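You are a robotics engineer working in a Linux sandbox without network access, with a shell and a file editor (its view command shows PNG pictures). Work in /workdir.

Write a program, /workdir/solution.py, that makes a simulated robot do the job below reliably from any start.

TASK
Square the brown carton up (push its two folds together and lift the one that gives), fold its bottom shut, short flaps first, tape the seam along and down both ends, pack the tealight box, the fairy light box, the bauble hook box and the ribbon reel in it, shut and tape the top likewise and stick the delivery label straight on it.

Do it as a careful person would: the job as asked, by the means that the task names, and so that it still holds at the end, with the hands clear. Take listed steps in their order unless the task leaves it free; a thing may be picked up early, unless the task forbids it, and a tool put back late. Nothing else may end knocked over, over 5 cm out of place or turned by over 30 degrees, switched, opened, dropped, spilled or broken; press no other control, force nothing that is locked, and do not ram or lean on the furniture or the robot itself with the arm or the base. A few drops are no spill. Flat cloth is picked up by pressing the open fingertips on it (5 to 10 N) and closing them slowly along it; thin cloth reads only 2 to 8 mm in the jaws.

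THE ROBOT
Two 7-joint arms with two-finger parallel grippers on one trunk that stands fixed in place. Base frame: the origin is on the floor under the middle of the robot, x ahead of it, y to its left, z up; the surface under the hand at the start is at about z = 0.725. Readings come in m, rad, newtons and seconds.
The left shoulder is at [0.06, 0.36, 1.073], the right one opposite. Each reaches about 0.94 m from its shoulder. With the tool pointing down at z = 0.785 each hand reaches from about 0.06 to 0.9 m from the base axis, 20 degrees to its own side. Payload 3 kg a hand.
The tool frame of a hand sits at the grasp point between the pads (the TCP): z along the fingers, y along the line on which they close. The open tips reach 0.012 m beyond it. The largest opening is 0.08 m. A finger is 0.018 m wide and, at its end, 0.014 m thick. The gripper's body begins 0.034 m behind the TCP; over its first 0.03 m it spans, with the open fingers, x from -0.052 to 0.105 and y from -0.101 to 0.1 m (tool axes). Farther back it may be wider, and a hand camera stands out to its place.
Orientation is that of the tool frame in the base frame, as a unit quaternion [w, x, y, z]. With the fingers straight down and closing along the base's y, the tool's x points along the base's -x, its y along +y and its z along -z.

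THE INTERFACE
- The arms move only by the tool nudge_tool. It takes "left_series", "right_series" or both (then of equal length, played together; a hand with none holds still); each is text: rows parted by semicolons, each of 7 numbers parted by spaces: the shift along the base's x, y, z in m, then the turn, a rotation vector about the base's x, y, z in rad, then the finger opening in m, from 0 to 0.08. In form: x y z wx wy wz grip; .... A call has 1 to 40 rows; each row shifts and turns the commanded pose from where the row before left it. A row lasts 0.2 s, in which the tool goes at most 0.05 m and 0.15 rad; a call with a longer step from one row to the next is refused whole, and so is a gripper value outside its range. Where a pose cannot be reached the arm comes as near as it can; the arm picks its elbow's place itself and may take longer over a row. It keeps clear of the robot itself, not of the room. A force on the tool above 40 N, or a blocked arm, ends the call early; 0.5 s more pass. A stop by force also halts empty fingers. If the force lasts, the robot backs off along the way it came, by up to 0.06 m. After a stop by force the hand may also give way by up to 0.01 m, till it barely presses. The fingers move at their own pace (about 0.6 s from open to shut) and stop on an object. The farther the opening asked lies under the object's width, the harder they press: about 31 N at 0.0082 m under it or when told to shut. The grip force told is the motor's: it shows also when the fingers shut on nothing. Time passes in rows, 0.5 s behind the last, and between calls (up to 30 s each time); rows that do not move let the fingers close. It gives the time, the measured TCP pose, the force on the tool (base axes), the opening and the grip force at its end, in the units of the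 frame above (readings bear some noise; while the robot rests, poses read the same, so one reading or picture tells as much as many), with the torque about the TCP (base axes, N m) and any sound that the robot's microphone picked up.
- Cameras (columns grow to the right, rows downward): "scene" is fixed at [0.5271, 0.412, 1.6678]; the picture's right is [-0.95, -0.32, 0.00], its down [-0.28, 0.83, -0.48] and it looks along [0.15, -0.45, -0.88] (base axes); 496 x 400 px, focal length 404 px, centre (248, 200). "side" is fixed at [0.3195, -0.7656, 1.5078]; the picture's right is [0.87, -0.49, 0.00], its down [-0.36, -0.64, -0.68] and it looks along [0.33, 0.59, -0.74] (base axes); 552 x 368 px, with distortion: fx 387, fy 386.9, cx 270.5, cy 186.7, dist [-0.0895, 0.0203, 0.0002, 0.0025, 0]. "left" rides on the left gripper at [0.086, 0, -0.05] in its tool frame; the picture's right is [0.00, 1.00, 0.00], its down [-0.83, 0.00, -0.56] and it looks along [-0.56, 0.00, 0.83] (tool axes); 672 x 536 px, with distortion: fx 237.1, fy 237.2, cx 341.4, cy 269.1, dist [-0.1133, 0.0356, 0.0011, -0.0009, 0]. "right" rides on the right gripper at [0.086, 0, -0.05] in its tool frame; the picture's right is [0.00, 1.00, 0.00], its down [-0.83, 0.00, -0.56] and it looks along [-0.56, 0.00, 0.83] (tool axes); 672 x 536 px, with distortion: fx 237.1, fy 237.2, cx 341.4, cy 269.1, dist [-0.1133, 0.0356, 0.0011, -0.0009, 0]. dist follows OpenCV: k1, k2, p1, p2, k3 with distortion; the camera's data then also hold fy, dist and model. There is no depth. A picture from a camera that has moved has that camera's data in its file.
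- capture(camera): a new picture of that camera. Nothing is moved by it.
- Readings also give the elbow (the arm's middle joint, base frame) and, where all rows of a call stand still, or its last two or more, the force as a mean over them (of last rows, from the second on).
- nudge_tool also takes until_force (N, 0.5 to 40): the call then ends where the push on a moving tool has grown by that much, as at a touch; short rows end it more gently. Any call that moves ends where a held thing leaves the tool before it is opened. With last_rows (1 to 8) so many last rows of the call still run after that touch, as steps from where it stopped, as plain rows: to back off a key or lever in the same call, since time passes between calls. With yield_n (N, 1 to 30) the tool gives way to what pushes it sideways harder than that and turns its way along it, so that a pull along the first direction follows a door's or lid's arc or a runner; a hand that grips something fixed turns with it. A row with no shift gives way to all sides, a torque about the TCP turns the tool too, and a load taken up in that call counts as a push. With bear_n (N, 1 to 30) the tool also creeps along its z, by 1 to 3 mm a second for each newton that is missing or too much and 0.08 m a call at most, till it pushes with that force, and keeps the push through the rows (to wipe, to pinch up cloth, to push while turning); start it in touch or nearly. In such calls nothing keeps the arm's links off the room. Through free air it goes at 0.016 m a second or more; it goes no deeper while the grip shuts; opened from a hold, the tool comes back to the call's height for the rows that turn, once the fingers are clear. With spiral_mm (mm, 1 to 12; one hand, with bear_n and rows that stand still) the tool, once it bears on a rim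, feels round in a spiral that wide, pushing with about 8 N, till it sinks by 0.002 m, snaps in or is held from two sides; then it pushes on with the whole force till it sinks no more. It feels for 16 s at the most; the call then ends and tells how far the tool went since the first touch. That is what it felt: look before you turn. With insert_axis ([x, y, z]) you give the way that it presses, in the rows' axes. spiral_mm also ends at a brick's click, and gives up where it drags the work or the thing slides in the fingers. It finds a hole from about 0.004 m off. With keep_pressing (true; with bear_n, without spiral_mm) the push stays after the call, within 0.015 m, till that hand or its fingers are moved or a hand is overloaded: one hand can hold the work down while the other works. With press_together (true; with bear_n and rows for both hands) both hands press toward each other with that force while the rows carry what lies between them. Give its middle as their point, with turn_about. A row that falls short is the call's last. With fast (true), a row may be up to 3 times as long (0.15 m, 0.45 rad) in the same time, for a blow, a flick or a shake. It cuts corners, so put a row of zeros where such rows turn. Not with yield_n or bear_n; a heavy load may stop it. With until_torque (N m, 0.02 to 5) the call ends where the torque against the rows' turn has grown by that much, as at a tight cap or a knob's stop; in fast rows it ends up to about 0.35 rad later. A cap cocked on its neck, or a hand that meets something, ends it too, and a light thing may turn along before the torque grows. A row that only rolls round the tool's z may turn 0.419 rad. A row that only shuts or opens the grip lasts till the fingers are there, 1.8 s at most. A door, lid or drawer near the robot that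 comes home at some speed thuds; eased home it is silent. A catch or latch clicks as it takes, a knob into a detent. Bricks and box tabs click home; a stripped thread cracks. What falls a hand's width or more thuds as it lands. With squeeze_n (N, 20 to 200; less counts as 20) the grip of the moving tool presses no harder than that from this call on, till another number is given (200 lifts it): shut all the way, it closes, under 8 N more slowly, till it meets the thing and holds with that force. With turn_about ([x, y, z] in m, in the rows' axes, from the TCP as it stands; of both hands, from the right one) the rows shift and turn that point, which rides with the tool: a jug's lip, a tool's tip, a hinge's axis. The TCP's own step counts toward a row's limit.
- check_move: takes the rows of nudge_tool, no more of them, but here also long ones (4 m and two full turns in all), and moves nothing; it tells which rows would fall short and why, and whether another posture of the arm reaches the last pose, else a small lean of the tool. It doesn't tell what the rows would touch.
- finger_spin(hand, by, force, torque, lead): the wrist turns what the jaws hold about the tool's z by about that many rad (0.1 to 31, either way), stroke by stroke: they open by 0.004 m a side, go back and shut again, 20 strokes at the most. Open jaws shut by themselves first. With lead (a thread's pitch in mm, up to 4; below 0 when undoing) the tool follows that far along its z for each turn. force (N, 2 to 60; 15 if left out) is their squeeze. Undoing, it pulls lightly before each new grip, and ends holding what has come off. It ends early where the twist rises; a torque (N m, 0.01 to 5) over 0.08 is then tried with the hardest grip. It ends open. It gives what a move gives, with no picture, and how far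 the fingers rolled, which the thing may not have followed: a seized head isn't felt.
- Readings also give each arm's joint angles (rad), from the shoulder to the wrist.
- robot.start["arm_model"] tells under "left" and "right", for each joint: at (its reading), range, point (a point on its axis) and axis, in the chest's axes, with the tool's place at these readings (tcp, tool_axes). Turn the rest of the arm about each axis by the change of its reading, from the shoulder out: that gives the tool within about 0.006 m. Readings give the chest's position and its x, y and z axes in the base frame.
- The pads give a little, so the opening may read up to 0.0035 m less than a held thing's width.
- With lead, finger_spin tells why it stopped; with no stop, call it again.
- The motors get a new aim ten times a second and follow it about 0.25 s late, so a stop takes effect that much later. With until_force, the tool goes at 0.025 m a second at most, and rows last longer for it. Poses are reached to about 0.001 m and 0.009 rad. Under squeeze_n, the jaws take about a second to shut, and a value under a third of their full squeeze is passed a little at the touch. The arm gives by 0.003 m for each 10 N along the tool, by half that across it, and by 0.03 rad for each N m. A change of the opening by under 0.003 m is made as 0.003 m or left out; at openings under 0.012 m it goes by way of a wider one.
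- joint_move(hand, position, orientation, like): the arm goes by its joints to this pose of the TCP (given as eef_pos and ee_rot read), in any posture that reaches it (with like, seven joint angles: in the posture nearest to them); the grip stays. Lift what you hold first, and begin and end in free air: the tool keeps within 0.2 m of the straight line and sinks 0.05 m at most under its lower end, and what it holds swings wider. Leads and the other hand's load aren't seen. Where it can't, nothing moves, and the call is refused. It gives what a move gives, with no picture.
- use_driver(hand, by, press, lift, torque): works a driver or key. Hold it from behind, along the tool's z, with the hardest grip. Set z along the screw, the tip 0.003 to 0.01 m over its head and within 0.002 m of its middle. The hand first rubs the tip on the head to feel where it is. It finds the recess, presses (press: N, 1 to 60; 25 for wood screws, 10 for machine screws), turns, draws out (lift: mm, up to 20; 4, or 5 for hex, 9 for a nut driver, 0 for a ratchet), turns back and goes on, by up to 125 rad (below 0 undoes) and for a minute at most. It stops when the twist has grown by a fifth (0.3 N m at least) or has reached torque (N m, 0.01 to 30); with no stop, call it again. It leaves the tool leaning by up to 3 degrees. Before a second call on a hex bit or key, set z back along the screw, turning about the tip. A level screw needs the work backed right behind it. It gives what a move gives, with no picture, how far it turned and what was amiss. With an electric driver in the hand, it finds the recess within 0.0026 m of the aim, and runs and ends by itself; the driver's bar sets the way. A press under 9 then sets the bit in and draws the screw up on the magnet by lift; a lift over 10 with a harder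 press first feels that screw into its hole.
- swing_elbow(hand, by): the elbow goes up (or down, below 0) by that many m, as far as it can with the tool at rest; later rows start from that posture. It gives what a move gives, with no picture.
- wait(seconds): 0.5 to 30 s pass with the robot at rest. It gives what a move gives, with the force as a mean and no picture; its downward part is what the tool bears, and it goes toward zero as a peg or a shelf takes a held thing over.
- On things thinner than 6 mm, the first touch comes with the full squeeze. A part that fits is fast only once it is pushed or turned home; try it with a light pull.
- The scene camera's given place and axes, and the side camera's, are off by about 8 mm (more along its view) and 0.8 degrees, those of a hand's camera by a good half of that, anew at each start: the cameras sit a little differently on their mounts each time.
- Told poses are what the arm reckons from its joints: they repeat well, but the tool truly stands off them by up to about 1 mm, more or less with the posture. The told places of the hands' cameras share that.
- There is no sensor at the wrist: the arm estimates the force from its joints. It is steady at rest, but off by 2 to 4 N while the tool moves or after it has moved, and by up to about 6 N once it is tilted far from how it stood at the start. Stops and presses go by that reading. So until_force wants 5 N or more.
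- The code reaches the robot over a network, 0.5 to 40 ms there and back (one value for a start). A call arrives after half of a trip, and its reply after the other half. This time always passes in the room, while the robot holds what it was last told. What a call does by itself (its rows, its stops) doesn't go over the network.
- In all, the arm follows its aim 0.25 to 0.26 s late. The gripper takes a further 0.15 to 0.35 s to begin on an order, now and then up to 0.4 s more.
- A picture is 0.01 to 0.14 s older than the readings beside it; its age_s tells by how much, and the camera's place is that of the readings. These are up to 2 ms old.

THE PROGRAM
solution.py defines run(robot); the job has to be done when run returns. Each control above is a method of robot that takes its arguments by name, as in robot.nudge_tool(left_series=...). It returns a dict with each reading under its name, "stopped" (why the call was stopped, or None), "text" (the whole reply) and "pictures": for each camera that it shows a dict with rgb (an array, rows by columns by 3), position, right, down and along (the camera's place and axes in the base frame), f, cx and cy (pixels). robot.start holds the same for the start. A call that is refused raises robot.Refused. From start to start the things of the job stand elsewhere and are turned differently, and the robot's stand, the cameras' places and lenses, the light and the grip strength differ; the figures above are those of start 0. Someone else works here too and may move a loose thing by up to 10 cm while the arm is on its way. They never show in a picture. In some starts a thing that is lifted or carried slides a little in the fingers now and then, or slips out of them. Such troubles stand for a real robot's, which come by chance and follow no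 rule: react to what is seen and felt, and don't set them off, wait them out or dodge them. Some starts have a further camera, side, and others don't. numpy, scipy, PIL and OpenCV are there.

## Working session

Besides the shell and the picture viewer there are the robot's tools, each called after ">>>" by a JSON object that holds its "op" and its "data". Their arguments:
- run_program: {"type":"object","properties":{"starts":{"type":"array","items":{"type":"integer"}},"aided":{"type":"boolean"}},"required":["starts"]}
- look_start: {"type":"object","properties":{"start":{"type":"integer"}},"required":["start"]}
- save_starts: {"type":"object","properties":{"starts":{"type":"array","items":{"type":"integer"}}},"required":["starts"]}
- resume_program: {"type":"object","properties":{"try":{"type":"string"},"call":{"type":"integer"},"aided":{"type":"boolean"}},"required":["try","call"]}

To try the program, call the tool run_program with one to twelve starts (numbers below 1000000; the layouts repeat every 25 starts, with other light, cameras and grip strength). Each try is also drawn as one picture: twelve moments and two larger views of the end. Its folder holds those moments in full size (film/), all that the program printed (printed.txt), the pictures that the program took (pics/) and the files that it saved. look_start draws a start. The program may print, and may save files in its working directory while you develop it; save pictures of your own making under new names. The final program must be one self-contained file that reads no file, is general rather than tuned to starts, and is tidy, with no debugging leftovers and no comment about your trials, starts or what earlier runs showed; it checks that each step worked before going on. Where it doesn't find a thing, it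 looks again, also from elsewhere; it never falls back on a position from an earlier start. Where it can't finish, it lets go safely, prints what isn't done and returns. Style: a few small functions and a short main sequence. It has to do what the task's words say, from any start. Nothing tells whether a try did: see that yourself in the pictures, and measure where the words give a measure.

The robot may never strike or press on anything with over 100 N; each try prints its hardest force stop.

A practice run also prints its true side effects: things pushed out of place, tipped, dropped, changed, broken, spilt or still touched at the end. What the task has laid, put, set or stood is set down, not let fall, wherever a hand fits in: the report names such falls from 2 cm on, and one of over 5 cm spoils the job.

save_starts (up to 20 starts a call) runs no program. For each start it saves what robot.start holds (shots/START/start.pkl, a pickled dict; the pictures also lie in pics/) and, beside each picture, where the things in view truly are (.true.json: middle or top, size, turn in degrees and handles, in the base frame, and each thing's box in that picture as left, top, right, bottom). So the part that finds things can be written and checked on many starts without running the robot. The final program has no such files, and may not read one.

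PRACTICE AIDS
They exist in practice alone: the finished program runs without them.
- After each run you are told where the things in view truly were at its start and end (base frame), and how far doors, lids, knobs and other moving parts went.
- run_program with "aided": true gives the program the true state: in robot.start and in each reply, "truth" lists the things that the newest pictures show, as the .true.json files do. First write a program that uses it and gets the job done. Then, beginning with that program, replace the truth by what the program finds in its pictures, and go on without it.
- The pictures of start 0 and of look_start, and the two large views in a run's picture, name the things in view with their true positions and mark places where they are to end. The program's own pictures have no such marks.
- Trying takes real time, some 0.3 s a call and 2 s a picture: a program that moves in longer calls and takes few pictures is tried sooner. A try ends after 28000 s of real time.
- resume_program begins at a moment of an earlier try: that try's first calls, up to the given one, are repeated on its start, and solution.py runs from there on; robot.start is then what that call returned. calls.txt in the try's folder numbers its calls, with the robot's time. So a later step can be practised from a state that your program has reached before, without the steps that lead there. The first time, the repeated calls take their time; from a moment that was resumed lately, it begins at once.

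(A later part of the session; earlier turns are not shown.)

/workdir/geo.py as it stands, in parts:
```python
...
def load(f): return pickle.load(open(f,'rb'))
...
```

View /workdir/v/b.png

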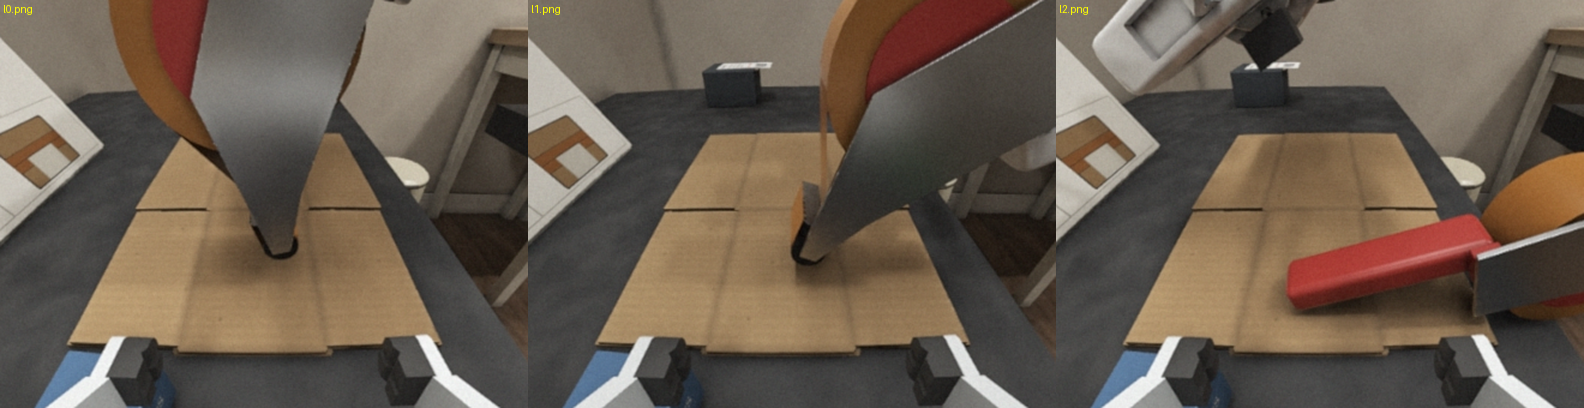

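```bash
cd /workdir && cat dev/base.py && cat dev/e1.py && ls runs
```

```text
import time
import numpy as np
import cv2
from scipy.spatial.transform import Rotation as Rot
np.set_printoptions(suppress=True, linewidth=200)

def quat_R(q):
    return Rot.from_quat([q[1], q[2], q[3], q[0]]).as_matrix()

def R_quat(R):
    x, y, z, w = Rot.from_matrix(R).as_quat()
    return [w, x, y, z]

def rot(axis, deg):
    axis = np.asarray(axis, float)
    return Rot.from_rotvec(axis / np.linalg.norm(axis) * np.radians(deg)).as_matrix()

X, Y, Z = np.eye(3)
DOWN = np.diag([-1.0, 1.0, -1.0])
H = ('left', 'right')
def V(*a): return np.array(a, float)

class Bot:
    def __init__(s, robot):
        s.r = robot
        s.last = robot.start
        if 'left_eef_pos' not in s.last: s.last = robot.wait(seconds=0.5)
        s.grip = {h: min(0.08, max(0, s.last[h + '_width'] if s.last[h + '_finger_force'] < 5 else 0)) for h in H}
        s.cmd = {h: (s.pos(h), s.R(h)) for h in H}
    def pos(s, h): return np.array(s.last[h + '_eef_pos'])
    def R(s, h): return quat_R(s.last[h + '_ee_rot'])
    def F(s, h): return np.array(s.last[h + '_ft_force'])
    def move(s, step=0.05, turn=0.14, kw={}, **ways):
        cur = dict(s.cmd)
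        rows = {h: [] for h in ways}
        for k in range(max(len(w) for w in ways.values())):
            d = {}
            for h, way in ways.items():
                w = way[k] if k < len(way) else (None,)
                p, R = cur[h]
                p1 = p if w[0] is None else np.array(w[0], float)
                R1 = R if len(w) < 2 or w[1] is None else w[1]
                if len(w) > 2 and w[2] is not None: s.grip[h] = w[2]
                d[h] = (p1 - p, Rot.from_matrix(R1 @ R.T).as_rotvec()); cur[h] = (p1, R1)
            n = max(1, int(np.ceil(max(max(np.linalg.norm(v[0]) / (step * .98), np.linalg.norm(v[1]) / turn) for v in d.values()))))
            for h in d: rows[h] += [np.r_[d[h][0] / n, d[h][1] / n, s.grip[h]]] * n
        for i in range(0, len(next(iter(rows.values()))), 40):
            a = {h + '_series': '; '.join(' '.join(f'{x:.6f}' for x in r) for r in v[i:i + 40]) for h, v in rows.items()}
            s.last = s.r.nudge_tool(**a, **kw)
            if s.last['stopped']:
                print('   stopped:', s.last['stopped'][:110])
                break
        short = [l for l in s.last['text'].split('\n') if 'short' in l]
        if short: print('   ', short[0][:200])
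        for h in ways:
            s.cmd[h] = (s.pos(h), s.R(h)) if s.last['stopped'] or short or 'bear_n' in kw or 'yield_n' in kw else cur[h]
        return s.last
    def go(s, h, p=None, R=None, g=None, step=0.05, turn=0.14, **kw):
        return s.move(step, turn, kw, **{h: [(p, R, g)]})
    def by(s, h, d, R=None, g=None, step=0.05, **kw):
        return s.go(h, s.cmd[h][0] + d, R, g, step, **kw)
    def wait(s, t): s.last = s.r.wait(seconds=t)
    def say(s, tag=''):
        o = tag
        for h in H:
            o += f" |{h[0]} {np.round(s.pos(h), 4)} F{np.round(s.F(h), 0).astype(int)} w{s.last[h + '_width']*1000:.1f}"
        print(o)

def look_pose(target, dirn, dist, right=None):
    a = np.array(dirn, float); a /= np.linalg.norm(a)
    r = np.array(right if right is not None else Y, float); r = r - a * (r @ a); r /= np.linalg.norm(r)
    d = np.cross(a, r)
    C = np.c_[r, d, a]
    Ct = np.c_[[0, 1, 0], [-0.8268, 0, -0.5626], [-0.5626, 0, 0.8268]]
    R = C @ Ct.T
    return np.array(target) - a * dist - R @ np.array([0.086, 0, -0.05]), R

def truth(b):
    t = b.last.get('truth') or []
    return {x['name']: x for x in (t['things'] if isinstance(t, dict) else t)}

def show(b, tag='', extra=()):
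    T = truth(b)
    o = tag
    for n, t in T.items():
        if n == 'brown carton' or n in extra: o += f" [{n[:8]} {t['centre']} y{t['yaw']:.0f} t{t['tilt']}]"
    o += ' ' + ' '.join(f"{''.join(w[0].upper() if i == 0 else w[:2] for i, w in enumerate(n.split()[2:4]))}={t['now']:.0f}" if 'flap' in n else f"{n.split()[2][0]}W={t['now']:.1f}" for n, t in sorted(T.items()) if 'now' in t)
    print(o)

def cap(b, cam, name=None):
    r = b.r.capture(camera=cam); b.last = dict(b.last, truth=r.get('truth'))
    pic = r['pictures'][cam]
    if name:
        import pickle
        cv2.imwrite(name + '.png', pic['rgb'][..., ::-1])
        pickle.dump(dict(pic), open(name + '.pkl', 'wb'))
    return pic

RO = V(-0.1888, -0.0342, 0)
def gunR(a, T=-X):
    a = np.radians(a); u = -Z * np.cos(a) + T * np.sin(a); v = -Z * np.sin(a) - T * np.cos(a)
    return np.c_[-u, v, np.cross(-u, v)]
def gun(p, a, T=-X):
    R = gunR(a, T); return (np.array(p) - R @ RO, R)
def gsay(b, tag=''):
    R = b.R('right'); p = b.pos('right') + R @ RO
    t = truth(b).get('red tape gun')
    extra = [l for l in b.last['text'].split('\n') if 'sound' in l or 'heard' in l or 'microphone' in l]
    rel = (R.T @ (np.array(t['centre']) - b.pos('right'))).round(3) if t else None
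    print(tag, 'roller', p.round(4), 'F', b.F('right').round(1), 'M', b.last['right_moment'], 'w', b.last['right_width'], 'Fl', b.F('left').round(), rel, extra)
def run(robot):
    b = Bot(robot)
    zt = 0.725
    a = np.radians(5); U = V(np.cos(a), np.sin(a), 0); Vv = V(-np.sin(a), np.cos(a), 0); c = V(0.725, -0.383, 0.754)
    grasp = c - 0.05 * U - 0.017 * Vv
    Rg = rot(Z, 5) @ DOWN
    pl, RL = look_pose((0.69, 0.015, 0.75), (0, -1, -0.9), 0.22, -X)
    b.move(right=[(grasp + 0.1 * Z, Rg, 0.05), (grasp,)], left=[(pl + 0.05 * Z, RL, 0.08), (pl,)])
    b.go('right', g=0.0)
    b.move(right=[(grasp + 0.2 * Z,)])
    for k, a in enumerate((-20, -60, 30)):
        x = 0.74 if a < 0 else 0.68
        b.move(right=[gun((x, 0.012, 0.79), a), gun((x, 0.012, 0.755), a)])
        b.wait(1); gsay(b, f'above {a}')
        b.go('right', *gun((x, 0.012, 0.741 if a > -50 else 0.735), a), step=0.004); b.wait(1.5); gsay(b, 'press')
        b.by('right', -0.06 * X, step=0.005); gsay(b, 'pull')
        b.by('right', 0.03 * Z, step=0.005); gsay(b, 'up'); show(b)
        cap(b, 'left', f'l{k}')
    print([k for k in truth(b) if 'brown' not in k])
003_start0
004_start3
005_start3
006_start18
007_start18
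008_start18
009_start18
010_start18
011_start18
012_start18
013_start18
014_start18
015_start3
016_start3
017_start3
018_start3
019_start3
```

View /workdir/start0/pics/000_scene.png

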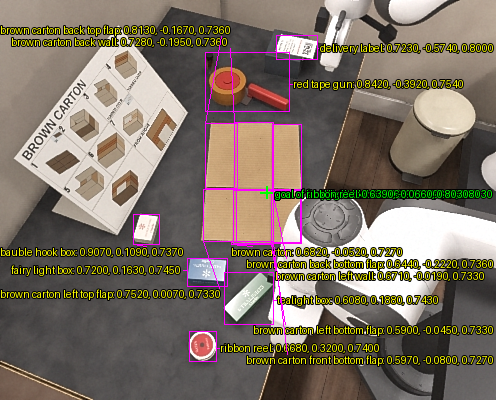

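```bash
cd /workdir && python3 -c "
import json
d=json.load(open('start0/pics/000_scene.true.json')) if __import__('os').path.exists('start0/pics/000_scene.true.json') else None
print(d)
" ; ls shots/0 shots/0/pics; cat shots/0/pics/*scene*.true.json | head -c 6000; ls v | head -80; ls runs/019_start3 runs/004_start3 runs/005_start3
```

```text
None
shots/0:
pics
start.pkl

shots/0/pics:
000_left.json
000_left.png
000_left.true.json
000_right.json
000_right.png
000_right.true.json
000_scene.json
000_scene.png
000_scene.true.json
000_side.json
000_side.png
000_side.true.json
{"time_s": 0.0, "things": [{"name": "brown carton", "centre": [0.682, -0.052, 0.727], "size": [0.22, 0.101, 0.004], "yaw": -72.0, "tilt": 0, "foot_top_z": [0.725, 0.728], "box": [231, 241, 273, 244]}, {"name": "tealight box", "centre": [0.608, 0.188, 0.743], "size": [0.118, 0.042, 0.036], "yaw": -115.0, "tilt": 0, "foot_top_z": [0.725, 0.761], "box": [224, 272, 273, 324]}, {"name": "brown carton inside", "top": [0.639, -0.066, 0.803], "size": [0.208, 0.138], "yaw": -72.0}, {"name": "fairy light box", "centre": [0.72, 0.163, 0.745], "size": [0.085, 0.05, 0.04], "yaw": 15.0, "tilt": 0, "foot_top_z": [0.725, 0.765], "box": [187, 258, 227, 286]}, {"name": "bauble hook box", "centre": [0.907, 0.109, 0.737], "size": [0.065, 0.045, 0.025], "yaw": -79.0, "tilt": 0, "foot_top_z": [0.725, 0.75], "box": [133, 214, 159, 244]}, {"name": "ribbon reel", "centre": [0.668, 0.32, 0.74], "size": [0.056, 0.056, 0.03], "yaw": -57.0, "tilt": 0, "foot_top_z": [0.725, 0.755], "box": [189, 331, 216, 361]}, {"name": "delivery label", "centre": [0.723, -0.574, 0.8], "size": [0.076, 0.114, 0.0], "yaw": -86.0, "tilt": 0, "foot_top_z": [0.799, 0.801], "box": [276, 35, 317, 59]}, {"name": "brown carton back bottom flap", "centre":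 [0.644, -0.222, 0.736], "handles": [[0.627, -0.266, 0.736]], "moves": "turns", "axis": [0.31, -0.95, 0.0], "pivot": [0.68, -0.211, 0.736], "now": 0.0, "shut_open": [90.0, 0.0], "box": [272, 124, 301, 190]}, {"name": "brown carton right bottom flap", "centre": [0.658, -0.255, 0.729], "handles": [[0.623, -0.241, 0.729]], "moves": "turns", "axis": [-0.31, 0.95, -0.03], "pivot": [0.695, -0.243, 0.729], "now": -0.0, "shut_open": [90.0, 0.0]}, {"name": "brown carton back wall", "centre": [0.728, -0.195, 0.736], "moves": "turns", "axis": [-0.95, -0.31, 0.0], "pivot": [0.762, -0.299, 0.734], "now": 178.0, "shut_open": [90.0, 0.0], "box": [234, 122, 273, 190]}, {"name": "brown carton left bottom flap", "centre": [0.59, -0.045, 0.733], "handles": [[0.569, -0.077, 0.734]], "moves": "turns", "axis": [0.31, -0.95, 0.03], "pivot": [0.626, -0.034, 0.733], "now": 0.0, "shut_open": [90.0, 0.0], "box": [271, 190, 300, 242]}, {"name": "brown carton left wall", "centre": [0.671, -0.019, 0.733], "moves": "turns", "axis": [-0.95, -0.31, 0.0], "pivot": [0.694, -0.09, 0.734], "now": 2.0, "shut_open": [90.0, 0.0], "box": [233, 189, 271, 243]}, {"name": "brown carton front bottom flap", "centre": [0.597, -0.08, 0.727], "handles": [[0.558, -0.055, 0.727]], "moves": "turns", "axis": [-0.31, 0.95, 0.0], "pivot": [0.634, -0.068, 0.727], "now": 0.0, "shut_open": [90.0, 0.0], "box": [273, 189, 301, 243]}, {"name": "brown carton back top flap", "centre": [0.813, -0.167, 0.736], "handles": [[0.841, -0.158, 0.736]], "moves": "turns", "axis": [-0.31, 0.95, 0.0], "pivot": [0.776, -0.179, 0.736], "now": 0.0, "shut_open": [90.0, 0.0], "box": [205, 123, 237, 188]}, {"name": "brown carton left top flap", "centre": [0.752, 0.007, 0.733], "handles": [[0.78, 0.017, 0.733]], "moves": "turns", "axis": [-0.31, 0.95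, -0.03], "pivot": [0.715, -0.004, 0.733], "now": 0.0, "shut_open": [90.0, 0.0], "box": [203, 189, 236, 241]}, {"name": "red tape gun", "centre": [0.842, -0.392, 0.754], "size": [0.307, 0.125, 0.058], "yaw": -12.0, "tilt": 0, "foot_top_z": [0.725, 0.783], "handles": [[0.747, -0.39, 0.754]], "box": [205, 52, 289, 111]}]}a.png
b.png
runs/004_start3:
calls.txt
film
film.png
look0.pkl
look0.png
look1.pkl
look1.png
look2.pkl
look2.png
look3.pkl
look3.png
look4.pkl
look4.png
look5.pkl
look5.png
look6.pkl
look6.png
look7.pkl
look7.png
look8.pkl
look8.png
pics
printed.txt
solution.py

runs/005_start3:
calls.txt
film
film.png
h0.pkl
h0.png
h1.pkl
h1.png
h2.pkl
h2.png
h3.pkl
h3.png
h4.pkl
h4.png
pics
printed.txt
solution.py

runs/019_start3:
calls.txt
film
film.png
l0.pkl
l0.png
l1.pkl
l1.png
l2.pkl
l2.png
pics
printed.txt
solution.py
```

```bash
cd /workdir && cat geo.py kin.py mont.py
```

```text
import numpy as np, cv2, pickle
def load(f): return pickle.load(open(f,'rb'))
def Kd(p): return np.array([[p['f'],0,p['cx']],[0,p.get('fy',p['f']),p['cy']],[0,0,1.]]), np.array(p.get('dist',np.zeros(5)),float)
def Rc(p): return np.c_[p['right'],p['down'],p['along']]
def ray(p,uv):
    K,d=Kd(p); n=cv2.undistortPointsIter(np.array(uv,float).reshape(-1,1,2),K,d,None,None,(3,30,1e-9)).reshape(-1,2)
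    return np.c_[n,np.ones(len(n))]@Rc(p).T
def onz(p,uv,z):
    r=ray(p,uv); return p['position']+r*((z-p['position'][2])/r[:,2])[:,None]
def proj(p,P):
    K,d=Kd(p); c=(np.array(P,float).reshape(-1,3)-p['position'])@Rc(p)
    x=c[:,0]/c[:,2];y=c[:,1]/c[:,2];r2=x*x+y*y
    k=1+d[0]*r2+d[1]*r2*r2+d[4]*r2**3
    xd=x*k+2*d[2]*x*y+d[3]*(r2+2*x*x); yd=y*k+d[2]*(r2+2*y*y)+2*d[3]*x*y
    return np.c_[K[0,0]*xd+K[0,2],K[1,1]*yd+K[1,2]]
def tri(obs):
    A=np.zeros((3,3));b=np.zeros(3)
    for p,uv in obs:
        r=ray(p,uv)[0]; r/=np.linalg.norm(r); M=np.eye(3)-np.outer(r,r); A+=M; b+=M@p['position']
    P=np.linalg.solve(A,b)
    return P,[np.round(proj(p,P)[0]-uv,1) for p,uv in obs]
def ortho(p,o,ex,ey,w,h,res,grid=None):
    """picture resampled on the plane o + u*ex + v*ey"""
    u,v=np.meshgrid(np.arange(int(w/res))*res,np.arange(int(h/res))*res)
    P=np.array(o)+u[...,None]*np.array(ex)+v[...,None]*np.array(ey)
    m=proj(p,P.reshape(-1,3)).reshape(u.shape+(2,)).astype(np.float32)
    im=cv2.remap(p['rgb'],m[...,0],m[...,1],cv2.INTER_CUBIC)[...,::-1].copy()
    if grid:
        for k in range(int(w/grid)+1):
            for j in range(int(h/grid)+1):
                cv2.circle(im,(int(round(k*grid/res)),int(round(j*grid/res))),1,(0,255,0) if (k%5 or j%5) else (255,255,0),-1 if (k%5 or j%5) else 2)
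    return im
import numpy as np, pickle
from scipy.spatial.transform import Rotation as Rot
from scipy.optimize import least_squares
S=pickle.load(open('/workdir/shots/0/start.pkl','rb'))
CH=np.array(S['chest position'])
def _rod(a,t):
    K=np.array([[0,-a[2],a[1]],[a[2],0,-a[0]],[-a[1],a[0],0]])
    return np.eye(3)+np.sin(t)*K+(1-np.cos(t))*K@K
class Arm:
    def __init__(s,h):
        m=S['arm_model'][h]; s.h=h
        s.at=np.array(m['at']); s.rng=np.array(m['range']); s.pt=np.array(m['point'])+CH; s.ax=np.array(m['axis']); s.ax/=np.linalg.norm(s.ax,axis=1)[:,None]
        s.tcp=np.array(m['tcp'])+CH; s.R0=Rot.from_matrix(np.array(m['tool_axes']).T).as_matrix()
    def fk(s,q,full=False):
        R=np.eye(3); t=np.zeros(3); P=[];A=[]
        for i in range(7):
            p=R@s.pt[i]+t; a=R@s.ax[i]; P.append(p);A.append(a)
            M=_rod(a,q[i]-s.at[i]); R=M@R; t=M@(t-p)+p
        if full: return R@s.tcp+t,R@s.R0,np.array(P),np.array(A)
        return R@s.tcp+t,R@s.R0
    def ik(s,p,R,q0,it=60,margin=0.03,qn=None):
        q=np.array(q0,float); lo=s.rng[:,0]+margin; hi=s.rng[:,1]-margin
        for k in range(it):
            p1,R1,P,A=s.fk(q,True)
            e=np.r_[p-p1,0.3*Rot.from_matrix(R@R1.T).as_rotvec()]
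            if np.linalg.norm(e)<2e-4: break
            J=np.vstack([np.cross(A,p1-P).T,0.3*A.T])
            w=np.ones(7)
            for _ in range(3):
                Jw=J*w
                dq=w*(Jw.T@np.linalg.solve(Jw@Jw.T+1e-4*np.eye(6),e))
                bad=((q<=lo+1e-6)&(dq<0))|((q>=hi-1e-6)&(dq>0))
                if not bad.any(): break
                w[bad]=0
            m=np.abs(dq).max()
            if m>0.3: dq*=0.3/m
            q=np.clip(q+dq,lo,hi)
        return q,np.linalg.norm(e)
    def margin(s,q): return np.minimum(q-s.rng[:,0],s.rng[:,1]-q)
ARM={h:Arm(h) for h in ('left','right')}
def rot(axis, deg):
    axis = np.asarray(axis, float)
    return Rot.from_rotvec(axis / np.linalg.norm(axis) * np.radians(deg)).as_matrix()
X, Y, Z = np.eye(3)
DOWN = np.diag([-1.0, 1.0, -1.0])
def follow(h,way,q=None,verbose=True):
    a=ARM[h]; q=a.at.copy() if q is None else q
    p,R=a.fk(q); worst=0
    for p1,R1 in way:
        p1=np.array(p1,float); rv=Rot.from_matrix(R1@R.T).as_rotvec(); n=int(max(np.linalg.norm(p1-p)/0.03,np.linalg.norm(rv)/0.1))+1
        w=0
        for k in range(1,n+1):
            q,e=a.ik(p+(p1-p)*k/n,Rot.from_rotvec(rv*k/n).as_matrix()@R,q); w=max(w,e)
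        p,R=p1,R1; worst=max(worst,w)
        if verbose:
            P=a.fk(q,True)[2]
            print(h[0],p1.round(3),f'err {w:.4f} end {e:.4f}',q.round(2),'elb',P[3].round(2),'wr',P[5].round(2))
    return q,worst
import sys,glob
from PIL import Image, ImageDraw
# usage: mont.py out cols scale files...
out,cols,sc=sys.argv[1],int(sys.argv[2]),float(sys.argv[3])
fs=sys.argv[4:]
ims=[]
for f in fs:
    crop=None
    if '@' in f:
        f,c=f.split('@'); crop=tuple(map(int,c.split(',')))
    im=Image.open(f).convert('RGB')
    if crop: im=im.crop(crop)
    im=im.resize((int(im.width*sc),int(im.height*sc)),Image.LANCZOS)
    ImageDraw.Draw(im).text((3,3),f.split('/')[-1],fill=(255,255,0))
    ims.append(im)
w=max(i.width for i in ims);h=max(i.height for i in ims)
W=Image.new('RGB',(w*cols,h*((len(ims)+cols-1)//cols)))
for k,im in enumerate(ims): W.paste(im,((k%cols)*w,(k//cols)*h))
W.save(out)
```

```bash
cd /workdir && python3 mont.py v/a.png 3 0.8 runs/005_start3/h0.png runs/005_start3/h1.png runs/005_start3/h2.png runs/005_start3/h3.png runs/005_start3/h4.png runs/019_start3/l0.png && python3 mont.py v/b.png 3 0.75 runs/004_start3/look?.png
```

```text
(no output)
```

View /workdir/v/a.png

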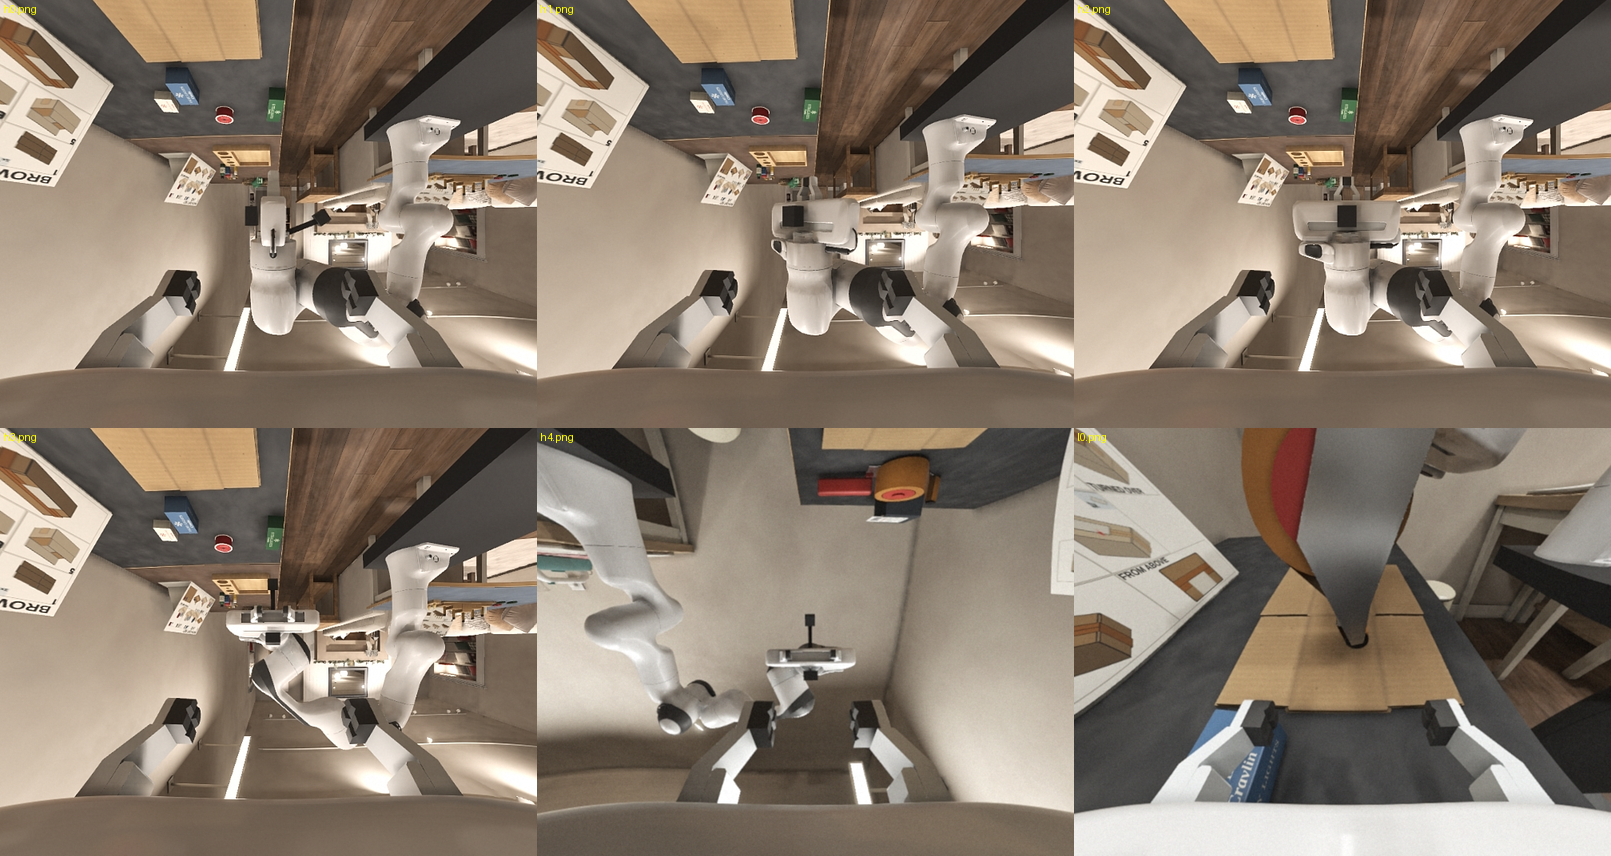

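View /workdir/v/b.png

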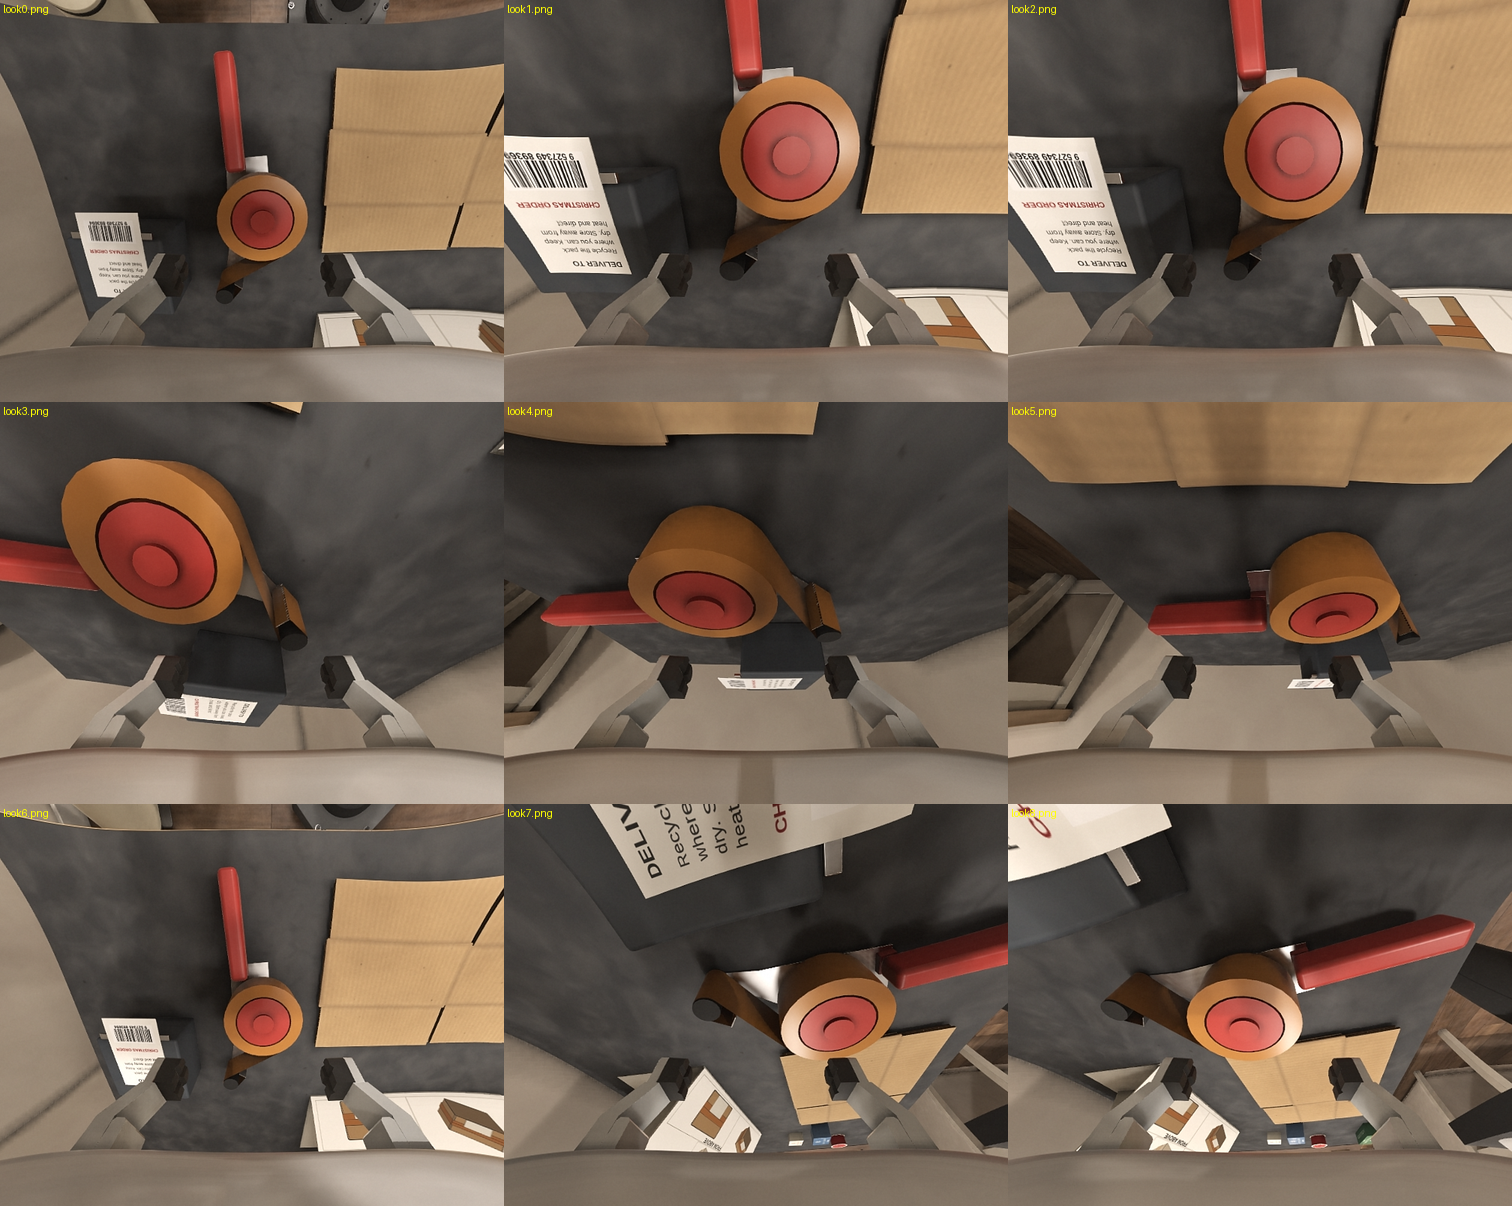

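```bash
cd /workdir && python3 mont.py v/a.png 3 4 runs/004_start3/look1.png@270,260,400,390 runs/004_start3/look3.png@310,210,440,340 runs/004_start3/look4.png@350,200,480,330 runs/004_start3/look7.png@240,195,370,325 runs/004_start3/look8.png@110,195,240,325 runs/004_start3/look5.png@460,220,590,350
```

```text
(no output)
```

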